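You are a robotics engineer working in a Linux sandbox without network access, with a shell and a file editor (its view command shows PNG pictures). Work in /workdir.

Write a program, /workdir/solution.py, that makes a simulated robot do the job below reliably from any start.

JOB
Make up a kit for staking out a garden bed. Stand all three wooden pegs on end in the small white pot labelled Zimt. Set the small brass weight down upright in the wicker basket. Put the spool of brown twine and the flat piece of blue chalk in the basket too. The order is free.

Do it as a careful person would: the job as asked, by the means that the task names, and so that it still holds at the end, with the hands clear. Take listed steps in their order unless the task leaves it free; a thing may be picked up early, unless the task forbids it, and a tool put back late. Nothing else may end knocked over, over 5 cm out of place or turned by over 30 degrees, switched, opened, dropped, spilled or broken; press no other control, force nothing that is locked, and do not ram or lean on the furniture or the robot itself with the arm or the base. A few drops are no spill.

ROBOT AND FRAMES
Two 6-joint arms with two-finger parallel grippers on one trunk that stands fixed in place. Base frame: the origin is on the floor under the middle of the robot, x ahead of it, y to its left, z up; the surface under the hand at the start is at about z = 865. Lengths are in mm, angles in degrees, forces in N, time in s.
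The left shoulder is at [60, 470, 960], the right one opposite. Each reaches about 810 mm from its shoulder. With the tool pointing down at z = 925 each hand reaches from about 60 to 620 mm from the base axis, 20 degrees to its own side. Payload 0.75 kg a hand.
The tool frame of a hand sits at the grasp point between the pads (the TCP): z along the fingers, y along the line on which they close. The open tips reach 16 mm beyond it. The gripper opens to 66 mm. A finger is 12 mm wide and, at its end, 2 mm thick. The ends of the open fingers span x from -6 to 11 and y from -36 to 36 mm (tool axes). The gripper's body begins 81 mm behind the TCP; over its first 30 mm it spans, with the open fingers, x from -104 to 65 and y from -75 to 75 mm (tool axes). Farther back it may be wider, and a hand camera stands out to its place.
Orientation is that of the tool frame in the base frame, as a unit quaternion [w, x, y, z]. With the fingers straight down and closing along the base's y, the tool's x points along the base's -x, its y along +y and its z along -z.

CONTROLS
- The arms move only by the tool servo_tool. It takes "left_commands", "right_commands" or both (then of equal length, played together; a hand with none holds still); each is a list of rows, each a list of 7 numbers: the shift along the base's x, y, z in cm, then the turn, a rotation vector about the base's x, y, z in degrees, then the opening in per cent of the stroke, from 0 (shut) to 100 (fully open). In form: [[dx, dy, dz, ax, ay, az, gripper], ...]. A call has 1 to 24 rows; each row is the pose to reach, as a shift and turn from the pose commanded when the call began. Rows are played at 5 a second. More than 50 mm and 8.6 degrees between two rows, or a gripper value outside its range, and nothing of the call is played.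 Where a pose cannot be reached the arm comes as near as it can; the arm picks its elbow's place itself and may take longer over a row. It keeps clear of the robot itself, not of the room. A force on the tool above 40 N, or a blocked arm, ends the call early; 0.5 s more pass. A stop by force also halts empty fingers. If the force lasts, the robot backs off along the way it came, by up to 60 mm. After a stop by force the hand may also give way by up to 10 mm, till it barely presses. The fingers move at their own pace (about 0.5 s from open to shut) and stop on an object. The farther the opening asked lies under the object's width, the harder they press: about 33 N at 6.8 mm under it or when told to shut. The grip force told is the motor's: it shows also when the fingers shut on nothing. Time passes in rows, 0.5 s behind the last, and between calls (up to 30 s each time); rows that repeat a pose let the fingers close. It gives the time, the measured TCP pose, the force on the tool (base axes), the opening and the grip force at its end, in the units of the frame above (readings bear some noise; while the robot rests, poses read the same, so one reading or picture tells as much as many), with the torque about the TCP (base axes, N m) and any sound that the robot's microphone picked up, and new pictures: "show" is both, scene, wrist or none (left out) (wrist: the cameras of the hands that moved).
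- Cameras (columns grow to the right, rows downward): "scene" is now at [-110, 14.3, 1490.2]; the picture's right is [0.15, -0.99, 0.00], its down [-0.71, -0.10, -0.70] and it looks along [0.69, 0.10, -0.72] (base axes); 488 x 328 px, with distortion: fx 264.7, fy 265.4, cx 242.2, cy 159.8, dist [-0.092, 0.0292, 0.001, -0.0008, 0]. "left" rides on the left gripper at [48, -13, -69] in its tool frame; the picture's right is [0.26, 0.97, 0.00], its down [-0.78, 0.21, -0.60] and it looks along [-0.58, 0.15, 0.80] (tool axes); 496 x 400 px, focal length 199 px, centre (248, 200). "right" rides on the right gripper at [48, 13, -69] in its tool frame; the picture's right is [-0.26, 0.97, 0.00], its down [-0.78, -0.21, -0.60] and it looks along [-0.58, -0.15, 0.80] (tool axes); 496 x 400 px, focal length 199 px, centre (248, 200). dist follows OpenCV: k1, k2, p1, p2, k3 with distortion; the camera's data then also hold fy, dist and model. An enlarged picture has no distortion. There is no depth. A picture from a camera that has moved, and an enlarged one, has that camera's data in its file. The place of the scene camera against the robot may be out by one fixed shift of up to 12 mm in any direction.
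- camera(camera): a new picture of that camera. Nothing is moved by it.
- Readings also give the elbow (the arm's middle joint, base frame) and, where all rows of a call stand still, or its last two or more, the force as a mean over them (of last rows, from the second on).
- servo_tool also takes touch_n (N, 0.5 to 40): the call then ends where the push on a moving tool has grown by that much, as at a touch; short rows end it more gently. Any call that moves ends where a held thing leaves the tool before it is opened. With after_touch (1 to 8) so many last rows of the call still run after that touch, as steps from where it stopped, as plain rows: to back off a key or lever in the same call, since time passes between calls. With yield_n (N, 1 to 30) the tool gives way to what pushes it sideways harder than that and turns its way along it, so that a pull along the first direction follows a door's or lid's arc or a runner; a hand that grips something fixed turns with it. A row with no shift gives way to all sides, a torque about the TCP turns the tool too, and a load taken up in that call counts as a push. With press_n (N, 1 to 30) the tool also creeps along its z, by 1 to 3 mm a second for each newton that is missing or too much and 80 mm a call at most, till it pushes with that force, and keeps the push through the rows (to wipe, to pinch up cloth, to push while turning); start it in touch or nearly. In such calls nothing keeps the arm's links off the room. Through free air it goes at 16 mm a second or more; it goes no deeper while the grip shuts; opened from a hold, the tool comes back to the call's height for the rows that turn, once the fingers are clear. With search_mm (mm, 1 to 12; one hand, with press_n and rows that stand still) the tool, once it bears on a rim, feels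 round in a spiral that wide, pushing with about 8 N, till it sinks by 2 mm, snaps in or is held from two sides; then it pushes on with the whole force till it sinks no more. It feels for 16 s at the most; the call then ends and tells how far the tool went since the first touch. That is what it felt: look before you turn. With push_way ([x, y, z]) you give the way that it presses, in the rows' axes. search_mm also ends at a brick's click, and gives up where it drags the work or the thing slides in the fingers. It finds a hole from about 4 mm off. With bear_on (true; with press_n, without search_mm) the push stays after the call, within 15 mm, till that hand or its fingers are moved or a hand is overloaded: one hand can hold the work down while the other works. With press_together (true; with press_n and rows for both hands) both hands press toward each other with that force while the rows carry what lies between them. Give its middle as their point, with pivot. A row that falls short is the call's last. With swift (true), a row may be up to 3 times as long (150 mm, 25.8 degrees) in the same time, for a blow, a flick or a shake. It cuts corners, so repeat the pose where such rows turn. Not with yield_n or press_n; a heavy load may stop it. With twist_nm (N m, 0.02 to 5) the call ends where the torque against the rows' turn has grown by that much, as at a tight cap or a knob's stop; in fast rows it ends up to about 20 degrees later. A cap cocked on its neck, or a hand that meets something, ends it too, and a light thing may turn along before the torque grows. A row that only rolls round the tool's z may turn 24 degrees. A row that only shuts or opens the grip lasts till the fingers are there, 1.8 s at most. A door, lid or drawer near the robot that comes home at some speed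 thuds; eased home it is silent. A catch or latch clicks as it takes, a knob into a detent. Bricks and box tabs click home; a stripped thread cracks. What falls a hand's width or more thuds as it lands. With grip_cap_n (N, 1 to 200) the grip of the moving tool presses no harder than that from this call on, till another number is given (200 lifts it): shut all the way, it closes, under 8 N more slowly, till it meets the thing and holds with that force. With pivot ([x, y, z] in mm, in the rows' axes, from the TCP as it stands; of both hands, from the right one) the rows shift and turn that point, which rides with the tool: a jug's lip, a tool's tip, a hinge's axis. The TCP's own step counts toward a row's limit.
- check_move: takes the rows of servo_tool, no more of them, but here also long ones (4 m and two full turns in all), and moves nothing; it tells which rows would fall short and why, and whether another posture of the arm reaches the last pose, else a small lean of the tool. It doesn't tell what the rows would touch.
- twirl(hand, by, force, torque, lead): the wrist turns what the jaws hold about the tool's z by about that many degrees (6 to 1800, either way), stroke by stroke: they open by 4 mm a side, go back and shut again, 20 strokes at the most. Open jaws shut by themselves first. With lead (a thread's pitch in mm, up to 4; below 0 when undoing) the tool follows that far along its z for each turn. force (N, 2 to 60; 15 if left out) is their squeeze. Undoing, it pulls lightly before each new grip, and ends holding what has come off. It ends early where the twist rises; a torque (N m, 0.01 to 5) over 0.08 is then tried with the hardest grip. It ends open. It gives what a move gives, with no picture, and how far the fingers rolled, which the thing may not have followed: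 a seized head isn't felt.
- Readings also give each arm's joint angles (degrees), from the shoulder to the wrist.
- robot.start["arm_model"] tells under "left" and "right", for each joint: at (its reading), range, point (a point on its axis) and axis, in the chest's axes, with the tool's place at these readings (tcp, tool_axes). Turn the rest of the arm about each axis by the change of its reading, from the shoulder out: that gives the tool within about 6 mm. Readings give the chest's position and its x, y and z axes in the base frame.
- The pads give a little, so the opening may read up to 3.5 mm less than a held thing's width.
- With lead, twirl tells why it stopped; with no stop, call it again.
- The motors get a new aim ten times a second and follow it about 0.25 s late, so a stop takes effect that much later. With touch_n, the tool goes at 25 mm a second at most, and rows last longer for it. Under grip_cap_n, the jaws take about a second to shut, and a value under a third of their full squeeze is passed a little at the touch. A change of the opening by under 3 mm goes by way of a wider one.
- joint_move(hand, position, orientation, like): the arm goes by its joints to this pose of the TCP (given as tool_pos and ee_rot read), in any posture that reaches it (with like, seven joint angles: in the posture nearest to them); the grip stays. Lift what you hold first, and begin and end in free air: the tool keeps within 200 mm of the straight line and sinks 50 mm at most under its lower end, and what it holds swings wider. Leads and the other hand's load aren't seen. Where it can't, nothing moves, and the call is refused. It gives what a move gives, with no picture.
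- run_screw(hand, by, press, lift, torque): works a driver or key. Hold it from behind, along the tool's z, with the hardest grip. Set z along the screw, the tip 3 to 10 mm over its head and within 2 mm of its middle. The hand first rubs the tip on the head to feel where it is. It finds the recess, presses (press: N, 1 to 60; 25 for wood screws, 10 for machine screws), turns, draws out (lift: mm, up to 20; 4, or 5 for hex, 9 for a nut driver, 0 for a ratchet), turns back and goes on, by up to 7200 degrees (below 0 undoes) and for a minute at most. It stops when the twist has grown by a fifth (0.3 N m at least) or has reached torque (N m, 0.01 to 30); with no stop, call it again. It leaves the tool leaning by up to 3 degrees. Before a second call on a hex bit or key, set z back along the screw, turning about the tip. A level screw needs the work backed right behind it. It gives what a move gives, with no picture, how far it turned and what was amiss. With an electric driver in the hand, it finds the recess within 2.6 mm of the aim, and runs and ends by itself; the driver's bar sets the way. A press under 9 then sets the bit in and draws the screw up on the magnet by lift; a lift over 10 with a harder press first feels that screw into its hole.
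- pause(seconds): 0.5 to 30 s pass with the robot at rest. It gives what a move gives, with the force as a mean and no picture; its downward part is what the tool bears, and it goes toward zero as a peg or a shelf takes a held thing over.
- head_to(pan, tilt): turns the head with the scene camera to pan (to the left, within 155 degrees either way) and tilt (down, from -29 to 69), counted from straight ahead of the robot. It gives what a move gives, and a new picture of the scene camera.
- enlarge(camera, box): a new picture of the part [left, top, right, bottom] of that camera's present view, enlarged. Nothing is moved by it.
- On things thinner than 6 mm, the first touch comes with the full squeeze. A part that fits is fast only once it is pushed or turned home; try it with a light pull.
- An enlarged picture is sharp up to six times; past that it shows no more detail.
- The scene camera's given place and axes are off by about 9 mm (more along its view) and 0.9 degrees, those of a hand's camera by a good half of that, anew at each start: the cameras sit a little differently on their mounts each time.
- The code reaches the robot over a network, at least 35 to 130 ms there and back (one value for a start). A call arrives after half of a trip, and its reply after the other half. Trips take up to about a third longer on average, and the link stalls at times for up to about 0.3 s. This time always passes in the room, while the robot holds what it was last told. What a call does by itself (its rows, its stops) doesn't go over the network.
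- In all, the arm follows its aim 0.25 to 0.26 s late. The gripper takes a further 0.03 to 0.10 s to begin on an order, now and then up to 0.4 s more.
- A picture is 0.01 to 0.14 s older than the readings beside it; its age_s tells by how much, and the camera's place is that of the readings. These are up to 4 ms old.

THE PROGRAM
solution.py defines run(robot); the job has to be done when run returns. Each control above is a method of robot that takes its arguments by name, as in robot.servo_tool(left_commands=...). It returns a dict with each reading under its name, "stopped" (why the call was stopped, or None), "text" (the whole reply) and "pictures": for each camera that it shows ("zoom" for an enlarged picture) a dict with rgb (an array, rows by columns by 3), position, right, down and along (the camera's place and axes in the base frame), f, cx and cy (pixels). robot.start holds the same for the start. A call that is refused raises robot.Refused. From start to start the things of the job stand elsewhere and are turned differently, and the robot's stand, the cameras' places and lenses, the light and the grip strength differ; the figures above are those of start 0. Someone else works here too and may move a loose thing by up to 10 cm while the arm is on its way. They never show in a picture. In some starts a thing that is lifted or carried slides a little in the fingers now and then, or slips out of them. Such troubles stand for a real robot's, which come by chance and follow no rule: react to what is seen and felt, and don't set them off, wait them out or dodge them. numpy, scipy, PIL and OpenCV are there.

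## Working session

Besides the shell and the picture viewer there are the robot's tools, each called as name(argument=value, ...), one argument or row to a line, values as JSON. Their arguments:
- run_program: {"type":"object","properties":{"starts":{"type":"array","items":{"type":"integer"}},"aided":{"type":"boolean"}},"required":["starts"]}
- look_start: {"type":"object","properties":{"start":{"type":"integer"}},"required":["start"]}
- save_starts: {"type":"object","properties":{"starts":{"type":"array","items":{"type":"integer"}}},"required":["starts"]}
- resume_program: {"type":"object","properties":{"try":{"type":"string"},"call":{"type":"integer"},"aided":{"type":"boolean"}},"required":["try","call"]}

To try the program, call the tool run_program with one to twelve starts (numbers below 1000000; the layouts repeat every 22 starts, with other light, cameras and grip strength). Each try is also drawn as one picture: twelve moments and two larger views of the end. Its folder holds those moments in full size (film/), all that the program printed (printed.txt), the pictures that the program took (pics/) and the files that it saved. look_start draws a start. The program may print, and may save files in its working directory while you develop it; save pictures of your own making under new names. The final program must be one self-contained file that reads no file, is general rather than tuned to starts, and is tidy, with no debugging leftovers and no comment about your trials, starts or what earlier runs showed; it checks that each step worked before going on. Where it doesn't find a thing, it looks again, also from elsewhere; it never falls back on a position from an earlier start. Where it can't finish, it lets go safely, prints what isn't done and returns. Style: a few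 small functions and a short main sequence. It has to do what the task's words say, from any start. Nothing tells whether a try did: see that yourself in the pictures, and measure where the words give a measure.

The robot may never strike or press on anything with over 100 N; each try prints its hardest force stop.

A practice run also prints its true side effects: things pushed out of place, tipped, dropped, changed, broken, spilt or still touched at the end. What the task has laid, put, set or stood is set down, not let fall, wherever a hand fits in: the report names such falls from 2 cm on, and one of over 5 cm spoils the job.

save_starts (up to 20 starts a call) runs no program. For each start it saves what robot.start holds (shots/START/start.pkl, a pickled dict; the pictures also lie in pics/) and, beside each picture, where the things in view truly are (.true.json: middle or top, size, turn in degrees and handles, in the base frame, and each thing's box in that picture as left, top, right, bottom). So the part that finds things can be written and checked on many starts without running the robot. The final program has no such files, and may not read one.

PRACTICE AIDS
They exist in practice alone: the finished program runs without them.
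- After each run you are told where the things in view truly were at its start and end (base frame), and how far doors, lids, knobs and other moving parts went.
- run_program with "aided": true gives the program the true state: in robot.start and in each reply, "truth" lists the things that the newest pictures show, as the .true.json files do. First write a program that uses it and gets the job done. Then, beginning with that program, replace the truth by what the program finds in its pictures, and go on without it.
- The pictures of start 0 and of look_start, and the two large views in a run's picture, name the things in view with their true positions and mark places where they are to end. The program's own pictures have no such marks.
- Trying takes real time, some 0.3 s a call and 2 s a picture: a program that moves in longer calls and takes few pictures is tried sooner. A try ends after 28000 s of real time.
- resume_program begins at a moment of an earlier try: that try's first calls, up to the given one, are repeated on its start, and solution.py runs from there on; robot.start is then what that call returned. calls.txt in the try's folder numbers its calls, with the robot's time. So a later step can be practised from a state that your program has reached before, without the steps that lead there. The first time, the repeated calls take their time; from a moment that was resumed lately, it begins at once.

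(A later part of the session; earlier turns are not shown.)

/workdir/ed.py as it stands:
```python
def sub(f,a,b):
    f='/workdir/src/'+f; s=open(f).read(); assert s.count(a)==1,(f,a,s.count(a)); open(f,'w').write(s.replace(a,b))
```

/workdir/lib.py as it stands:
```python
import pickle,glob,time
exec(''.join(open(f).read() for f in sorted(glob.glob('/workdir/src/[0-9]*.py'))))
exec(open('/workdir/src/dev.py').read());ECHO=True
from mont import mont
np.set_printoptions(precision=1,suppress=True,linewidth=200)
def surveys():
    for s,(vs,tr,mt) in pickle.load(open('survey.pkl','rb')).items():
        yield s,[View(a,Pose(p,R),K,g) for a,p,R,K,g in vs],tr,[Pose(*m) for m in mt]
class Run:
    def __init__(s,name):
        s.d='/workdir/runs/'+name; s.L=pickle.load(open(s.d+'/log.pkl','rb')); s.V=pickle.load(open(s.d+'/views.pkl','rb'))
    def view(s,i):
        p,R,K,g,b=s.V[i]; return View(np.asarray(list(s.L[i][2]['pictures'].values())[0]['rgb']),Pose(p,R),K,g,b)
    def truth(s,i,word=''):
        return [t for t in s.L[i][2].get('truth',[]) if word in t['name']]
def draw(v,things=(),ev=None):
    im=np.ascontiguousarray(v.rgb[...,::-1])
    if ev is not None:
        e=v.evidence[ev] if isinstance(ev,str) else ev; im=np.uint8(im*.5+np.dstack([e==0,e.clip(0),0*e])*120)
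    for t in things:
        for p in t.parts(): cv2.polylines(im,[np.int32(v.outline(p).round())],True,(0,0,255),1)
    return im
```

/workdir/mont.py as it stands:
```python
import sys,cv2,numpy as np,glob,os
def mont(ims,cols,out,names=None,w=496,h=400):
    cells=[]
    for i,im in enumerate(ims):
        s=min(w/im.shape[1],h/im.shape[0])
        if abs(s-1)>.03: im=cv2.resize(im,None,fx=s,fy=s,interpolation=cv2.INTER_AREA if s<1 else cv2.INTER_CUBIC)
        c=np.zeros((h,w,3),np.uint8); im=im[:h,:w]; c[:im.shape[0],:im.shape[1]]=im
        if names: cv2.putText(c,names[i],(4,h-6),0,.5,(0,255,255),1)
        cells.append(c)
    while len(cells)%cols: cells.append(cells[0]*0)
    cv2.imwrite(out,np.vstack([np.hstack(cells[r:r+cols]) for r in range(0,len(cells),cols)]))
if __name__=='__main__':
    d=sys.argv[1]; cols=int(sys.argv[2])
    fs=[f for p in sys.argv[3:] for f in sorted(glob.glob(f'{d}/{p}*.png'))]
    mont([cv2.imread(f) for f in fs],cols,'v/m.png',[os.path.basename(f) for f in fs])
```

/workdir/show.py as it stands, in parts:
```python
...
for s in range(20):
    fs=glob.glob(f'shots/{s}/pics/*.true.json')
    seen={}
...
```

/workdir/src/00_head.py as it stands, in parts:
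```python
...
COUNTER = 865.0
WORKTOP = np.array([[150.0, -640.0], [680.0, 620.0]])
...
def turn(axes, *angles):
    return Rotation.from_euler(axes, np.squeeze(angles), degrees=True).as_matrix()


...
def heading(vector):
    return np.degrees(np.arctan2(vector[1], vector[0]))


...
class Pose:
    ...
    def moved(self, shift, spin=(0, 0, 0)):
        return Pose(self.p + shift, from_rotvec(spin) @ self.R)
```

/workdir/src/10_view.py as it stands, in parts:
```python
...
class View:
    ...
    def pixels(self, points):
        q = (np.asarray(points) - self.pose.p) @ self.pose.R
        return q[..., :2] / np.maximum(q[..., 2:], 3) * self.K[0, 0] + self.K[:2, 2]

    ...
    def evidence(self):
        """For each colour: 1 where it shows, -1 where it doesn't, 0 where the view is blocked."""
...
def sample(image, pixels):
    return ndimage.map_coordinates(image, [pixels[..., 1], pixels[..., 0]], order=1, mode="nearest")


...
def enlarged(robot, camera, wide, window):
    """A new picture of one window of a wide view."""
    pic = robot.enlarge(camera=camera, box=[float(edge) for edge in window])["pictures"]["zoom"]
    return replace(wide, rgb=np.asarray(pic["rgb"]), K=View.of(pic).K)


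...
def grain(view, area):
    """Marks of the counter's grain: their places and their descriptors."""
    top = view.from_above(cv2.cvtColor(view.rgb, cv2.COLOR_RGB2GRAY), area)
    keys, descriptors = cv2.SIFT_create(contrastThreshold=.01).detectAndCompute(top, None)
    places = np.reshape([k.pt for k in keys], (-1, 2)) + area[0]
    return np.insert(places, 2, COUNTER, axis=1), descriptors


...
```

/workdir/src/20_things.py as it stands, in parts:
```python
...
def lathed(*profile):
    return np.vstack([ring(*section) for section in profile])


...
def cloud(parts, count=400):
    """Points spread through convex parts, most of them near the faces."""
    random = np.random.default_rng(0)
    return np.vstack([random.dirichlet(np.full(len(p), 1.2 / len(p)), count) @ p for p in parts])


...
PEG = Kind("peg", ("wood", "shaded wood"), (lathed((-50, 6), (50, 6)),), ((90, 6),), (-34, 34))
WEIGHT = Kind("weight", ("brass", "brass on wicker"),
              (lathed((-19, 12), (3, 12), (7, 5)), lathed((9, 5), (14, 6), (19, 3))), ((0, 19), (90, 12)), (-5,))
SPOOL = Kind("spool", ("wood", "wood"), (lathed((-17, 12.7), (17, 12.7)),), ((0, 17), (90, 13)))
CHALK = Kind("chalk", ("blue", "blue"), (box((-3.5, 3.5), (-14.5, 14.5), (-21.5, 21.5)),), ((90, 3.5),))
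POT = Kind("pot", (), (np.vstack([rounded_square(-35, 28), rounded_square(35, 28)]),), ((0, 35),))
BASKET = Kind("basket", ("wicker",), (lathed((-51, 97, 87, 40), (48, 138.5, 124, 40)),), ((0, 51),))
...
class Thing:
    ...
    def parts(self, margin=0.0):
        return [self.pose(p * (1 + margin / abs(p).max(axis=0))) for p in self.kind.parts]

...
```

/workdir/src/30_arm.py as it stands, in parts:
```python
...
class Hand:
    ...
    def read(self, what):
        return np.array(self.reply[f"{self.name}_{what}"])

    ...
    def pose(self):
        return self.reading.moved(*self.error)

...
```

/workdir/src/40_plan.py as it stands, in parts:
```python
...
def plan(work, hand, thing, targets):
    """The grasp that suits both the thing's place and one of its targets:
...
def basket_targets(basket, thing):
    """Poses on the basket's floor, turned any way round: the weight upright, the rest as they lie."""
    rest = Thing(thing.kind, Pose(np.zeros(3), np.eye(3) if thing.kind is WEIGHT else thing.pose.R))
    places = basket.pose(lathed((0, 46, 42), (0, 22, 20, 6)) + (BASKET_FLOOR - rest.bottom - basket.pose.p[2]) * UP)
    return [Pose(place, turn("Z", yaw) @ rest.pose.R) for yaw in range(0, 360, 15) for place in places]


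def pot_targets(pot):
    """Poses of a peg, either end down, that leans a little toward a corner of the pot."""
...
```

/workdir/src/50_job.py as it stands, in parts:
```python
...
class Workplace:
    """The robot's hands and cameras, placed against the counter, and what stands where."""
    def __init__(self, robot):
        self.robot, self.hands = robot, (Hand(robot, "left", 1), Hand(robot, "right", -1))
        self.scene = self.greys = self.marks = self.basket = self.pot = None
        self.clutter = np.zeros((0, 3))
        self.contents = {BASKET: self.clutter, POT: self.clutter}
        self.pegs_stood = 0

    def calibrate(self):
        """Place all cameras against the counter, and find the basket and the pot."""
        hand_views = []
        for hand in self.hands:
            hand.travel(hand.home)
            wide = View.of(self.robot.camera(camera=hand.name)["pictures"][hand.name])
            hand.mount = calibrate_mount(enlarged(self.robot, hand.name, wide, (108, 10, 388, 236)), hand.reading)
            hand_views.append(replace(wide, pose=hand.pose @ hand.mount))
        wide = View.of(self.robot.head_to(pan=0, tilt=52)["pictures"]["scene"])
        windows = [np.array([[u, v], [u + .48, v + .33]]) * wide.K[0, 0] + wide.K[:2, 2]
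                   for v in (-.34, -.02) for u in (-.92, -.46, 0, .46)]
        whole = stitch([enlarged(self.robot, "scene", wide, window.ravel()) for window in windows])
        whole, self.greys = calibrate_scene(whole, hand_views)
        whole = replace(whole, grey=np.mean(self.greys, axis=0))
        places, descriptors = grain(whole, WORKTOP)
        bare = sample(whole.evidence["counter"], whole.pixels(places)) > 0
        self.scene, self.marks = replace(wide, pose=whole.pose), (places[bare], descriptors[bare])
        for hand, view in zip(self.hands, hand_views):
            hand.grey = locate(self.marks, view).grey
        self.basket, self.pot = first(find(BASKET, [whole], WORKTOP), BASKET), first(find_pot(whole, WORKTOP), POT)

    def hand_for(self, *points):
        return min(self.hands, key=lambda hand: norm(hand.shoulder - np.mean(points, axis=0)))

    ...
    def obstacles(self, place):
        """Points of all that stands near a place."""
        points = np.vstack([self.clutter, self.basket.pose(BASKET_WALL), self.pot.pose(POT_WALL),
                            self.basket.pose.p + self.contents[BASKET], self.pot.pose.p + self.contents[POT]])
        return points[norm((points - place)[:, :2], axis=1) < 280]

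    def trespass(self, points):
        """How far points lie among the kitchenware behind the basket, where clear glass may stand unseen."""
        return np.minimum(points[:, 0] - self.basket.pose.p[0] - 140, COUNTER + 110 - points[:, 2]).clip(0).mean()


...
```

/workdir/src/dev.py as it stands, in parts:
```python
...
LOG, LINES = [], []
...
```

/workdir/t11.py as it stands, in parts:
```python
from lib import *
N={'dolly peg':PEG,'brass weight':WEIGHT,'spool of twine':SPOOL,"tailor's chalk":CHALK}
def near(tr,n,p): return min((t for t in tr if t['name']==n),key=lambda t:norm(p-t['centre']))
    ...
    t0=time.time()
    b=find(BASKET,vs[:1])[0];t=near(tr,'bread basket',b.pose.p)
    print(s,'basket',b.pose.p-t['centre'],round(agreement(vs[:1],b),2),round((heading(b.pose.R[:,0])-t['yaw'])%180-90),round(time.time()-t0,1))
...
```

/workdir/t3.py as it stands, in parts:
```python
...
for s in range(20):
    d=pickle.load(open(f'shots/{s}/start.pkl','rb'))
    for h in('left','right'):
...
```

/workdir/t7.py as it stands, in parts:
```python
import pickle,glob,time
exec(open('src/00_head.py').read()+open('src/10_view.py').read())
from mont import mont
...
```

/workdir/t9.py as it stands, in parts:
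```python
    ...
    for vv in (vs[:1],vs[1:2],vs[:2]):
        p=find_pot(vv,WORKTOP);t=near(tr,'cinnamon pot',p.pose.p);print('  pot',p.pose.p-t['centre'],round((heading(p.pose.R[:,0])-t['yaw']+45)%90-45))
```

```bash
cd /workdir && grep -v '     \. ' runs/007_start12/notes.txt | grep -v " look " | cut -c1-170 | sed -n 1,62p; echo; grep -B4 -A1 "passed its" runs/007_start1/notes.txt | cut -c1-200 | head -20; grep -E "in pot" runs/007_start1/notes.txt | head -12; python -c "
import pickle
L=pickle.load(open('runs/007_start0/log.pkl','rb'))
for n,k,r in L[:20]:
    if n=='head_to': print({a:b for a,b in r['pictures']['scene'].items() if a!='rgb'})
"
```

```text
[19] found basket [395.1 -41.  916. ] [0. 0. 1.] 0.98
[19] pot [446.5 190.5 900. ] 0.78
[23] pot [446.  190.5 900. ] 0.77
[31] pot [446.5 191.  900. ] 0.96
[31] in pot -1.3261027 [461.9 181.7 919.9] [ 0.3  0.5 10. ]
[35] found peg [327.7 131.  871. ] [1. 0. 0.] 0.9
[35] found peg [345.1 168.9 871. ] [-1.   0.3  0. ] 0.84
[35] found peg [331.3 289.  871. ] [1.  0.1 0. ] 0.82
[35] plan 6.0 13.0 [-10.2   0.  -41.5] [ 3.4  0.  -9.4] 0 [ 24.  50. 100.] [-89.  49. 120.]
[40] found peg [344.6 168.7 871. ] [-1.   0.2  0. ] 0.84
[40] found peg [327.3 130.8 871. ] [1. 0. 0.] 0.82
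[40] found peg [332.1 289.4 871. ] [1.  0.1 0. ] 0.77
[40] found peg [299.9 286.6 871. ] [1.  0.1 0. ] 0.6
[43] near [333.2 131.5 871. ] 7.1 0.0
[44] plan 6.1 13.0 [-10.2  -0.  -41.5] [ 3.4  0.  -9.4] 0 [ 24.  50. 100.] [-89.  49. 120.]
[47] found peg [344.1 169.  871. ] [-1.   0.3  0. ] 0.88
[47] found peg [388.8  77.1 871. ] [ 1.  -0.1  0. ] 0.72
[47] found peg [377.7  78.1 871. ] [ 1.  -0.1  0. ] 0.65
[47] plan 41.6 13.3 [-10.2   0.   41.5] [ 3.3 -0.9 -9.4] 0 [ 21.  40. 123.] [-89.  49. 120.]
[51] found peg [342.9 168.8 871. ] [-1.   0.3  0. ] 0.87
[51] found peg [381.6  76.9 871. ] [ 1. -0.  0.] 0.7
[51] found peg [369.4  77.4 871. ] [ 1. -0.  0.] 0.62
[54] near [348.2 167.4 871. ] 5.6 0.88
[58] at grasp -0.01 [-0.6  0.5 -0. ] [0.3 0.1 0.1]
[60] choose 13.25 [451.2 175.2 919.8] [ 2.3 -8.8 -4.2] [-89.  49. 120.]
[71] pot [447.  190.5 900. ] 0.78
[71] held peg [ 452.3  178.  1043.3] [0.6 2.6 1.1] [-5.2  0.9  0. ] [0.84, 0.71]
[78] pot [447.  190.5 900. ] 0.81
[78] held peg [ 451.   174.6 1040. ] [-1.1 -1.  -4.2] [ 1.  -0.3 -0. ] [0.83, 0.69]
[93] peg down 3.17 [0.5 0.1 1.2] [-0.6 -0.4  0.2] [-3159.  -1592.4]
[96] pot [446.5 190.5 900. ] 0.52
[106] pot [446.5 190.  900. ] 0.74
[116] pot [446.5 190.5 900. ] 0.96
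[116] in pot 1.9692582 [447.7 177.6 920. ] [ 0.  0. 10.]
[116] in pot 0.00028795536 [451.3 176.8 919.3] [0.8 1.4 9.9]
[120] found peg [409.1  75.8 871. ] [ 1.  -0.1  0. ] 0.82
[120] found peg [331.3 289.  871. ] [1.  0.1 0. ] 0.79
[120] FAILED there is no way to take the peg
[125] pot [446.5 190.  900. ] 0.73
[133] pot [446.5 190.5 900. ] 0.95
[133] in pot 1.9612993 [451.2 174.7 919.8] [-0.2  0.7 10. ]
[133] in pot 0.10485361 [449.4 180.7 920. ] [ 0.  0. 10.]
[137] found peg [331.  288.9 871. ] [1.  0.1 0. ] 0.82
[137] found peg [407.9  75.9 871. ] [ 1.  -0.1  0. ] 0.8
[137] plan 4.9 17.9 [-10.2   0.  -41.5] [ 3.4  0.3 -9.4] 0 [ 25.  42. 107.] [-99.  61. 136.]
[142] found peg [330.4 288.6 871. ] [1.  0.1 0. ] 0.84
[145] near [329.9 288.3 871. ] 2.35 0.86
[149] at grasp -0.08 [-0.2  0.1 -0.1] [ 0.1  0.  -0.1]
[151] choose 17.92 [441.8 206.3 919.8] [ 2.5 -9.3 -2.6] [-99.  61. 136.]
[162] pot [447.  190.5 900. ] 0.77
[162] held peg [ 436.8  207.8 1034.7] [-5.4  2.4 -7.1] [-2.8  2.   0. ] [0.85, 0.8]
[169] pot [447.  190.5 900. ] 0.75
[169] held peg [ 443.9  206.2 1045. ] [ 1.6 -0.4  1.1] [ 0.2 -0.9 -0. ] [0.85, 0.64]
[183] peg down 5.22 [ 0.6 -0.1  3.2] [-0.8 -0.2  0.5] [-4254.5 -2417.2]
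[186] pot [446.5 190.5 900. ] 0.79
[196] pot [446.5 190.  900. ] 0.66
[206] pot [446.5 190.5 900. ] 0.96
[206] in pot 1.9820065 [447.7 177.6 920. ] [ 0.  0. 10.]
[206] in pot 1.8536785 [439.4 198.4 919.9] [-0.5  0.3 10. ]
[206] in pot 0.07963468 [438.3 196.  918.7] [2.2 0.6 9.7]
[210] found peg [408.   76.1 871. ] [ 1.  -0.1  0. ] 0.8
[210] FAILED there is no way to take the peg

[551]     . r t 835.8 3 [  0.1  -1.  -10.    0.2   0.    0.2  59. ]  -> [ 440.  -366.8  899.4] F [1.4 2.5 6.3] w 58.8 
[552]     . r t 837.0 3 [  2.1  -2.8 -10.   -0.2   0.3  -0.2  59. ]  -> [ 442.2 -368.9  890. ] F [1.3 2.8 6.2] w 58.8 
[553]     . r t 838.3 3 [ 0.8 -2.6 -9.9  0.2 -0.  -0.3 59. ]  -> [ 442.9 -372.4  881. ] F [2.5 3.1 9.1] w 58.9 
[553] at grasp 0.92 [-0.1 -0.9  0.9] [-0.1  0.3 -0.2]
[554]     . r t 839.1 3 [0. 0. 0. 0. 0. 0. 0.]  -> [ 443.1 -373.3  880.8] F [ 0.1 -0.1 -1.1] w 48.4 stopped in row 1 (right hand): the force on the tool passed its limit at 40 N (the readings are from
[554] FAILED the right arm was stopped: stopped in row 1 (right hand): the force on the tool passed its limit at 40 N (the readings are from after the stop); the commanded pose is now the measured one
[555]     . r t 842.2 12 [-16.8  24.3 131.8   0.9   1.8  -0.6   0. ]  -> [ 426.5 -349.5 1000.7] F [ 0.6  0.1 -9.3] w 42.9  ('stops so far', '1, the hardest at 40 N')
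--
[587]     . r t 887.7 3 [  1.4  -2.  -10.   -0.3   0.1   0.1  59. ]  -> [ 440.6 -367.3  899.9] F [0.4 2.4 6.5] w 59.0  ('stops so far', '1, the hardest at 40 N')
[588]     . r t 889.0 3 [  1.1  -1.9 -10.    0.1   0.3  -0.1  59. ]  -> [ 441.7 -369.2  889.9] F [-1.1  0.8  6. ] w 59.0  ('stops so far', '1, the hardest at 40 N')
[589]     . r t 890.2 3 [  0.8  -2.8 -10.2   0.    0.1  -0.   59. ]  -> [ 443.6 -370.3  881.2] F [ 0.9  3.6 13.2] w 59.2  ('stops so far', '1, the hardest at 40 N')
[589] at grasp 1.14 [0.6 1.4 1.1] [ 0.2 -0.  -0.3]
[590]     . r t 891.1 3 [0. 0. 0. 0. 0. 0. 0.]  -> [ 442.6 -371.6  880.8] F [ 0.6  0.  -0.9] w 50.2 stopped in row 1 (right hand): the force on the tool passed its limit at 40 N (the readings are from
[590] FAILED the right arm was stopped: stopped in row 1 (right hand): the force on the tool passed its limit at 40 N (the readings are from after the stop); the commanded pose is now the measured one
[591]     . r t 894.2 12 [-15.6  23.3 131.3   0.9   1.8  -0.2   0. ]  -> [ 427.9 -349.2 1000.2] F [ 0.  0. -9.] w 43.0  ('stops so far', '2, the hardest at 40 N')
[31] in pot -1.522865 [431.8 250.8 918.2] [-2.   1.7  9.6]
[101] in pot 1.6684203 [416.  215.9 919.8] [-0.6  0.5 10. ]
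[101] in pot 0.14160101 [413.1 223.6 919.9] [ 0.5  0.1 10. ]
[170] in pot 1.8248144 [414.7 219.3 919.9] [-0.1  0.5 10. ]
[170] in pot 1.564824 [429.2 236.2 919.3] [-1.7  0.3  9.9]
[170] in pot 0.06992124 [413.7 225.6 919.7] [-0.2  1.1  9.9]
[279] in pot 1.7847091 [413.3 226.8 918.8] [-0.2 -2.2  9.8]
[279] in pot 1.6455481 [434.8 246.7 918.5] [1.9 1.4 9.7]
[279] in pot 0.20498966 [408.  226.1 919.9] [ 0.5  0.1 10. ]
[323] in pot 1.8192899 [412.5 226.9 918.8] [ 0.4 -2.1  9.8]
[323] in pot 1.6656604 [435.2 248.6 919.3] [1.5 0.8 9.9]
[323] in pot 0.24063441 [407.5 229.7 919.9] [ 0.5  0.1 10. ]
{'position': array([-1.1680e+02,  1.0000e-01,  1.4798e+03]), 'right': array([ 3.e-04, -1.e+00,  0.e+00]), 'down': array([-7.889e-01, -2.000e-04, -6.145e-01]), 'along': array([ 6.145e-01,  2.000e-04, -7.889e-01]), 'f': 264.7, 'cx': 242.2, 'cy': 159.8, 'fy': 265.4, 'dist': array([-0.092 ,  0.0292,  0.001 , -0.0008,  0.    ]), 'model': 'radial', 'age_s': 0.031}
```

```bash
cd /workdir && cat > pv.py <<'E'
import sys
from lib import *
r=Run(sys.argv[1]); c=int(sys.argv[2]); ev=sys.argv[3] if not sys.argv[3][0].isdigit() else None
idx=[]
for a in sys.argv[3+bool(ev):]:
    lo,hi=map(int,(a.split('-')*2)[:2]); idx+=[i for i in range(lo,hi+1) if i in r.V]
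w=min(1400//c,560)
mont([draw(r.view(i),(),ev) for i in idx],c,'v/m.png',[str(i) for i in idx],w,int(w*.78))
E
python - <<'E'
from lib import *
a=Run('007_start1');b=Run('007_start12')
ia=[i for i in a.V if 240<i<280];ib=[47,119,120]
print(ia)
mont([draw(a.view(i)) for i in ia[-6:] if i!=ia[-2]]+[draw(b.view(i)) for i in (47,118,120)],4,'v/m.png',None,372,300)
E
```

```text
[242, 243, 244, 260, 261, 271, 272, 276, 277]
```

View /workdir/v/m.png

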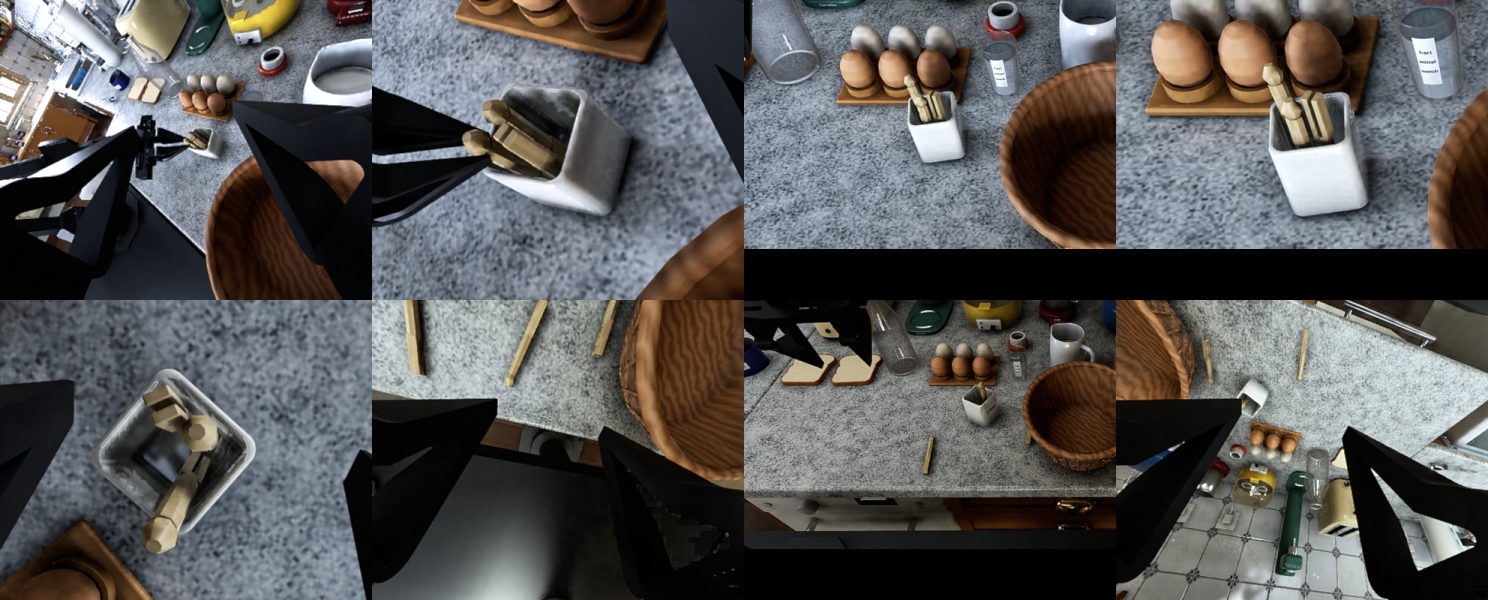

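```bash
cd /workdir && cat > syn.py <<'E'
from lib import *
import lib,json
lib.ECHO=False
KINDS={'dolly peg':PEG,'brass weight':WEIGHT,'spool of twine':SPOOL,"tailor's chalk":CHALK}
def layout(s):
    T={}
    for f in glob.glob(f'shots/{s}/pics/*.true.json'):
        j=json.load(open(f)); j=j if isinstance(j,list) else j.get('things',j)
        for t in j:
            if 'centre' in t: T[(t['name'],tuple(t['centre']))]=t
    class R: start=pickle.load(open(f'shots/{s}/start.pkl','rb'))
    w=Workplace(R); things=[];fixed=[]
    for t in T.values():
        c=np.array(t['centre'],float);n=t['name']
        if n=='bread basket': w.basket=Thing(BASKET,Pose(c,turn('Z',t['yaw'])))
        elif n=='cinnamon pot': w.pot=Thing(POT,Pose(c,turn('Z',t['yaw'])))
        elif n in KINDS:
            k=KINDS[n]; c[2]=COUNTER+k.rests[0][1]
            things.append(Thing(k,Pose(c,turn('ZY',t['yaw']+90*(k is CHALK),k.rests[0][0]))))
        elif c[2]>865 and max(t['size'][:2])<200 and c[0]<700:
            sx,sy,sz=t['size']
            fixed.append(Pose(c,turn('Z',t['yaw']))(lathed(*[(z,sx/2*f,sy/2*f,24) for z in np.linspace(865-c[2],sz/2,10) for f in (1,.5)])))
    return w,things,np.vstack(fixed)
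def setup(w,things,fixed,t,orig):
    w.clutter=np.vstack([fixed]+[cloud(o.parts()) for o in things if o is not orig])
    hand=w.hands[0] if t.kind is PEG else w.hand_for(t.pose.p,w.basket.pose.p)
    return hand,(pot_targets(w.pot) if t.kind is PEG else basket_targets(w.basket,t))
def try_plan(w,hand,t,tg):
    try: plan(w,hand,t,tg); return lib.LINES[-1][5:]
    except Failed: return None
def moved_cases(n,seed):
    rng=np.random.default_rng(seed)
    while n:
        s=int(rng.integers(20)); w,things,fixed=layout(s); o=things[rng.integers(len(things))]
        setup(w,things,fixed,o,o); tree=cKDTree(w.obstacles(o.pose.p))
        for _ in range(30):
            d=turn('Z',rng.uniform(0,360))[:,0]*rng.uniform(60,100)
            if all(tree.query(cloud(o.parts(),60)+d*f)[0].min()>9 for f in np.linspace(.2,1,9)) and (np.vstack(o.parts())+d)[:,0].min()>w.basket.pose.p[0]-135:
                t=replace(o,pose=o.pose.moved(d)); n-=1; yield (s,w,t,*setup(w,things,fixed,t,o)); break
E
cat > t23.py <<'E'
from syn import *
import sys
if sys.argv[1]=='base':
  for s in range(20):
    w,things,fixed=layout(s); out=[]
    for t in things:
        h,tg=setup(w,things,fixed,t,t); p=try_plan(w,h,t,tg); out.append(t.kind.name[0]+(':'.join(p.split()[1:3]) if p else ' NONE'))
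    print(s,w.basket.pose.p[:2],w.pot.pose.p[:2],*out,flush=True)
else:
  for i,(s,w,t,h,tg) in enumerate(moved_cases(130,1)):
    p=try_plan(w,h,t,tg)
    if not p or float(p.split()[1])>45: print(i,s,t.kind.name,t.pose.p[:2],(t.pose.p-w.basket.pose.p)[:2],round(heading(t.axis)),p,flush=True)
E
export OMP_NUM_THREADS=1; (timeout 560 python t23.py base > v/a.txt 2>&1 & timeout 560 python t23.py mc > v/b.txt 2>&1; wait); cat v/a.txt v/b.txt
```

```text
0 [340. -40.] [436. 145.] p4.9:13.3 p4.9:13.3 p9.7:13.2 w14.5:4.6 s5.5:4.6 c4.5:6.0
1 [340.  10.] [431. 235.] p4.9:13.2 p5.9:13.2 p5.4:14.0 w5.6:5.8 s5.5:5.7 c6.3:5.4
2 [390. -40.] [496. 148.] p4.9:13.7 p4.9:13.5 p6.1:13.7 w5.5:4.7 s5.5:4.8 c5.6:4.6
3 [390. -40.] [491. 130.] p4.9:13.0 p5.2:13.2 p10.1:13.2 w5.5:4.7 s5.6:4.7 c5.5:4.6
4 [390.  10.] [481. 298.] p4.9:13.2 p4.9:13.2 p19.6:13.2 w8.4:4.3 s7.9:4.5 c8.2:4.3
5 [340.  10.] [409. 214.] p5.2:13.6 p28.0:13.5 p14.5:13.6 w5.5:5.8 s5.5:5.6 c5.7:5.4
6 [346. -13.] [508. 186.] p4.9:24.7 p4.9:25.2 p10.1:23.9 w5.5:4.6 s5.5:4.6 c77.9:4.4
Traceback (most recent call last):
  File "/workdir/t23.py", line 5, in <module>
    w,things,fixed=layout(s); out=[]
                   ~~~~~~^^^
  File "/workdir/syn.py", line 20, in layout
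    elif c[2]>865 and max(t['size'][:2])<200 and c[0]<700:
                          ~^^^^^^^^
KeyError: 'size'
Traceback (most recent call last):
  File "/workdir/t23.py", line 10, in <module>
    for i,(s,w,t,h,tg) in enumerate(moved_cases(130,1)):
                          ~~~~~~~~~^^^^^^^^^^^^^^^^^^^^
  File "/workdir/syn.py", line 34, in moved_cases
    s=int(rng.integers(20)); w,things,fixed=layout(s); o=things[rng.integers(len(things))]
                                            ~~~~~~^^^
  File "/workdir/syn.py", line 20, in layout
    elif c[2]>865 and max(t['size'][:2])<200 and c[0]<700:
                          ~^^^^^^^^
KeyError: 'size'
```

```bash
cd /workdir && sed -i "s/elif c\[2\]>865 and max/elif 'size' in t and c[2]>865 and max/; s/^    return w,things,np.vstack(fixed)/    w.T=T; return w,things,np.vstack(fixed)/" syn.py && sed -i "s/print(s,w.basket.pose.p\[:2\],/print(s,[k[1][:2] for k in w.T if k[0]=='milk jug'],w.basket.pose.p[:2],round(heading(w.basket.pose.R[:,0])),/" t23.py; export OMP_NUM_THREADS=1; (timeout 560 python t23.py base > v/a.txt 2>&1 & timeout 560 python t23.py mc > v/b.txt 2>&1; wait); cat v/a.txt v/b.txt
```

```text
0 [(556.0, -26.0)] [340. -40.] -90 [436. 145.] p4.9:13.3 p4.9:13.3 p9.7:13.2 w14.5:4.6 s5.5:4.6 c4.5:6.0
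1 [(556.0, 24.0)] [340.  10.] -90 [431. 235.] p4.9:13.2 p5.9:13.2 p5.4:14.0 w5.6:5.8 s5.5:5.7 c6.3:5.4
2 [(606.0, -26.0)] [390. -40.] -90 [496. 148.] p4.9:13.7 p4.9:13.5 p6.1:13.7 w5.5:4.7 s5.5:4.8 c5.6:4.6
3 [(606.0, -26.0)] [390. -40.] -90 [491. 130.] p4.9:13.0 p5.2:13.2 p10.1:13.2 w5.5:4.7 s5.6:4.7 c5.5:4.6
4 [] [390.  10.] -90 [481. 298.] p4.9:13.2 p4.9:13.2 p19.6:13.2 w8.4:4.3 s7.9:4.5 c8.2:4.3
5 [] [340.  10.] -90 [409. 214.] p5.2:13.6 p28.0:13.5 p14.5:13.6 w5.5:5.8 s5.5:5.6 c5.7:5.4
6 [(606.0, 24.0)] [346. -13.] 86 [508. 186.] p4.9:24.7 p4.9:25.2 p10.1:23.9 w5.5:4.6 s5.5:4.6 c77.9:4.4
7 [(606.0, -76.0)] [390. -90.] -90 [462.  89.] p5.0:13.6 p4.9:13.4 p6.1:13.7 w5.9:4.6 s4.5:5.5 c4.5:5.6
Traceback (most recent call last):
  File "/workdir/t23.py", line 7, in <module>
    h,tg=setup(w,things,fixed,t,t); p=try_plan(w,h,t,tg); out.append(t.kind.name[0]+(':'.join(p.split()[1:3]) if p else ' NONE'))
         ~~~~~^^^^^^^^^^^^^^^^^^^^
  File "/workdir/syn.py", line 27, in setup
    return hand,(pot_targets(w.pot) if t.kind is PEG else basket_targets(w.basket,t))
                 ~~~~~~~~~~~^^^^^^^
  File "<string>", line 775, in pot_targets
AttributeError: 'NoneType' object has no attribute 'pose'
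11 3 peg [411.3  82.9] [ 21.3 122.9] 3 None
19 14 weight [ 566.3 -355.7] [ 176.3 -265.7] 0 plan 109.5 4.5 [-1.   2.4  6.4] [ 4.2  2.  -8.9] -75 [ 13.  35. -51.] [ 27.  52. -92.]
Traceback (most recent call last):
  File "/workdir/t23.py", line 10, in <module>
    for i,(s,w,t,h,tg) in enumerate(moved_cases(130,1)):
                          ~~~~~~~~~^^^^^^^^^^^^^^^^^^^^
  File "/workdir/syn.py", line 35, in moved_cases
    setup(w,things,fixed,o,o); tree=cKDTree(w.obstacles(o.pose.p))
    ~~~~~^^^^^^^^^^^^^^^^^^^^
  File "/workdir/syn.py", line 27, in setup
    return hand,(pot_targets(w.pot) if t.kind is PEG else basket_targets(w.basket,t))
                 ~~~~~~~~~~~^^^^^^^
  File "<string>", line 775, in pot_targets
AttributeError: 'NoneType' object has no attribute 'pose'
```

```bash
cd /workdir && cat > t24.py <<'E'
from lib import *
for s,vs,tr,mt in surveys():
    whole=max(vs,key=lambda v:v.rgb.shape[1])
    places,_=grain(whole,WORKTOP); p=places[sample(whole.evidence['counter'],whole.pixels(places))>0]
    print(s,len(p),np.percentile(p[:,0],[1,3,5,10,50]),[t['centre'] for t in tr if t['name'] in('milk jug','bread basket') and 'centre' in t])
E
python t24.py
```

```text
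4 16272 [233.6 245.6 255.2 272.4 411.1] [[390.0, 10.0, 916.0]]
5 17323 [192.6 207.6 215.2 231.7 384.7] [[340.0, 10.0, 916.0]]
6 16447 [232.6 243.5 252.3 270.7 420.6] [[346.0, -13.0, 916.0], [606.0, 24.0, 922.0]]
9 16943 [192.  206.6 214.9 231.6 387.2] [[340.0, -90.0, 916.0], [556.0, -76.0, 922.0]]
12 16073 [234.1 245.5 254.3 270.5 414.5] [[390.0, -40.0, 916.0], [606.0, -26.0, 922.0]]
13 15368 [278.9 288.4 296.9 313.7 453.5] [[440.0, -90.0, 916.0]]
14 15352 [233.9 247.6 255.5 273.5 417. ] [[390.0, -90.0, 916.0], [606.0, -76.0, 922.0]]
16 15560 [233.1 245.2 254.6 272.9 416.8] [[366.0, 25.0, 916.0]]
18 15256 [281.8 292.9 300.9 318.2 451.6] [[440.0, 10.0, 916.0]]
```

```bash
cd /workdir && python - <<'E'
from ed import sub
sub('50_job.py','''        for hand, view in zip(self.hands, hand_views):''','''        self.back_row = np.percentile(places[bare, 0], 5) + 277
        for hand, view in zip(self.hands, hand_views):''')
sub('50_job.py','self.scene = self.greys = self.marks = self.basket','self.scene = self.greys = self.marks = self.back_row = self.basket')
sub('50_job.py','points[:, 0] - self.basket.pose.p[0] - 140','points[:, 0] - self.back_row')
sub('50_job.py','among the kitchenware behind the basket','in the back row of kitchenware')
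sub('10_view.py','''    pic = robot.enlarge(camera=camera, box=[float(edge) for edge in window])["pictures"]["zoom"]''','''    window = np.clip(window, 0, 2 * wide.rgb.shape[1::-1]).tolist()
    pic = robot.enlarge(camera=camera, box=window)["pictures"]["zoom"]''')
E
python - <<'E'
s=open('syn.py').read()
s=s.replace("w.T=T; return","w.T=T; w.back_row=min([k[1][0]-60 for k in T if k[0]=='egg cooker beaker']+[k[1][0]+180 for k in T if k[0]=='rubber bung'][:0]+[k[1][0]-53 for k in T if k[0]=='egg']+[k[1][0]-68 for k in T if k[0]=='batter jug']+[580]); return")
s=s.replace("o=things[rng.integers(len(things))]\n","o=things[rng.integers(len(things))]\n        if w.pot is None: continue\n")
open('syn.py','w').write(s)
s=open('t23.py').read()
s=s.replace("range(20)","range(8,20)").replace("out=[]\n","out=[]\n    if w.pot is None: continue\n")
open('t23.py','w').write(s)
E
export OMP_NUM_THREADS=1; (timeout 560 python t23.py base > v/a.txt 2>&1 & timeout 560 python t23.py mc > v/b.txt 2>&1; wait); cat v/a.txt v/b.txt
```

```text
9 [(556.0, -76.0)] [340. -90.] -90 [386.  95.] p5.3:13.8 p4.9:13.4 p8.2:13.4 w4.5:5.2 s4.5:5.2 c6.7:5.2
10 [(606.0, -26.0)] [387. -62.] 89 [447. 138.] p4.9:13.4 p5.8:14.0 p5.2:14.0 w5.5:4.6 s5.5:4.6 c9.4:4.4
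11 [(606.0, 74.0)] [378.  33.] 94 [478. 206.] p4.9:13.0 p22.7:13.8 p5.6:13.0 w7.9:4.5 s7.9:4.4 c8.2:4.7
12 [(606.0, -26.0)] [390. -40.] -90 [449. 189.] p4.9:13.0 p5.0:13.3 p6.2:13.2 w5.5:4.7 s5.5:4.6 c8.2:4.6
13 [] [440. -90.] -90 [474. 110.] p4.9:13.3 p6.0:13.3 p6.3:13.6 w8.0:4.3 s5.5:4.6 c5.5:4.6
14 [(606.0, -76.0)] [390. -90.] -90 [486.  90.] p4.9:13.0 p4.9:13.5 p11.7:13.0 w5.5:4.6 s5.5:4.6 c8.9:4.3
15 [] [340. -90.] -90 [440. 106.] p4.9:13.4 p9.1:13.1 p6.7:13.4 w5.7:4.6 s4.5:5.2 c4.5:5.2
16 [] [366.  25.] -177 [492. 259.] p4.9:13.2 p7.6:13.8 p12.6:12.8 w7.9:4.4 s5.7:9.0 c6.1:8.4
17 [(556.0, -26.0)] [340. -40.] -90 [402. 179.] p4.9:13.2 p5.3:13.0 p9.9:13.3 w5.5:4.6 s5.5:4.6 c5.5:4.6
18 [] [440.  10.] -90 [536. 271.] p4.9:13.1 p5.6:13.4 p32.9:12.4 w10.9:5.1 s7.9:5.3 c8.2:5.6
19 [(606.0, -26.0)] [390. -40.] -90 [452. 150.] p5.2:13.1 p4.9:13.1 p5.0:13.7 w5.5:4.7 s8.1:4.3 c5.5:4.6
11 3 peg [411.3  82.9] [ 21.3 122.9] 3 None
19 14 weight [ 566.3 -355.7] [ 176.3 -265.7] 0 plan 109.5 4.5 [-1.   2.4  6.4] [ 4.2  2.  -8.9] -75 [ 13.  35. -51.] [ 27.  52. -92.]
27 2 peg [406.1  92.3] [ 16.1 132.3] 0 None
39 13 chalk [ 622.6 -399.7] [ 182.6 -309.7] -147 plan 131.6 4.3 [-15.7   0.    4. ] [ 5.4  3.5 -7.7] 0 [ 43.  31. -65.] [ 45.  49. -82.]
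55 4 peg [473.2 161.8] [ 83.2 151.8] -153 plan 91.9 13.6 [-15.   -2.4 -34. ] [-1.4 -3.7 -9.2] 12 [-24.  73. 126.] [-63.  87. -56.]
62 7 peg [375.4  32.7] [-14.6 122.7] 0 None
63 7 peg [418.2  42. ] [ 28.2 132. ] 0 None
68 13 weight [ 606.  -202.4] [ 166.  -112.4] 0 plan 118.7 4.2 [-4.   2.3  5.8] [ 2.8  6.  -7.5] -90 [ 44.  46. -92.] [  47.   47. -100.]
70 1 peg [338.3 152.5] [ -1.7 142.5] -30 plan 49.1 13.3 [-15.3   2.3 -38. ] [ 5.6 -3.5 -7.5] 12 [  75.   19. -114.] [-47.  75. -68.]
73 3 peg [385.9  79.8] [ -4.1 119.8] 3 None
75 5 peg [365.7 148.8] [ 25.7 138.8] -28 plan 106.0 13.2 [-15.3   2.3 -38. ] [ 2.7 -6.  -7.5] -24 [-72.  18.  74.] [-49.  71. -68.]
83 9 peg [333.7  43.8] [ -6.3 133.8] 8 None
86 16 peg [395.8 139.1] [ 29.8 114.1] 6 None
88 15 peg [366.9  49.3] [ 26.9 139.3] 0 None
98 5 chalk [ 489.2 -145.3] [ 149.2 -155.3] 39 plan 73.5 5.4 [-15.7   0.   -1. ] [ 2.7  3.3 -9.1] 12 [ 11.  40. -23.] [  5.  47. -11.]
116 10 peg [405.4  77. ] [ 18.4 139. ] -38 plan 65.7 13.6 [-13.4   0.  -36. ] [ 2.3 -4.4 -8.7] -24 [-17.  28.  29.] [-72.  42. -82.]
122 2 peg [414.7  88.3] [ 24.7 128.3] 0 None
123 10 chalk [ 585.2 -412.9] [ 198.2 -350.9] -124 plan 173.3 4.4 [-15.7  -4.   -0. ] [ 5.3 -3.6 -7.7] 0 [-50.  41.  86.] [ 45.  61. -95.]
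```

```bash
cd /workdir && cat > t25.py <<'E'
from syn import *
import sys
C=[11,27,55,62,63,70,73,75,83,86,88,116,122][int(sys.argv[1])::2]
for i,(s,w,t,h,tg) in enumerate(moved_cases(130,1)):
    if i not in C: continue
    b=w.basket; way=(b.pose.p-t.pose.p)*[1,1,0]; way/=norm(way); out=[]
    for d,a in ((38,0),(38,45),(38,-45),(55,0),(70,0)):
        w.basket=replace(b,pose=b.pose.moved(d*turn('Z',a)@way)); p=try_plan(w,h,t,tg); out.append(p.split()[1] if p else None)
    print(i,s,(t.pose.p-b.pose.p)[:2],out,flush=True)
E
export OMP_NUM_THREADS=1; (timeout 560 python t25.py 0 > v/a.txt 2>&1 & timeout 560 python t25.py 1 > v/b.txt 2>&1; wait); cat v/a.txt v/b.txt
```

```text
11 3 [ 21.3 122.9] ['69.9', '48.8', None, '29.9', '20.6']
55 4 [ 83.2 151.8] ['87.6', '87.6', '87.6', '87.6', '46.1']
63 7 [ 28.2 132. ] ['36.2', '29.6', None, '22.0', '16.2']
73 3 [ -4.1 119.8] ['33.0', '29.2', None, '16.4', '14.2']
83 9 [ -6.3 133.8] ['21.3', '17.8', '56.6', '15.1', '12.4']
88 15 [ 26.9 139.3] ['22.1', '23.4', None, '19.0', '14.2']
122 2 [ 24.7 128.3] ['49.4', '38.9', None, '22.0', '17.7']
27 2 [ 16.1 132.3] ['32.6', '28.7', None, '19.5', '14.8']
62 7 [-14.6 122.7] ['19.5', '17.4', '59.1', '11.4', '10.1']
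70 1 [ -1.7 142.5] ['10.8', '7.5', '19.2', '5.1', '5.1']
75 5 [ 25.7 138.8] ['18.4', '18.3', '22.5', '11.0', '5.7']
86 16 [ 29.8 114.1] ['26.0', '70.7', '49.5', '25.4', '24.1']
116 10 [ 18.4 139. ] ['13.6', '11.2', '21.3', '9.3', '9.3']
```

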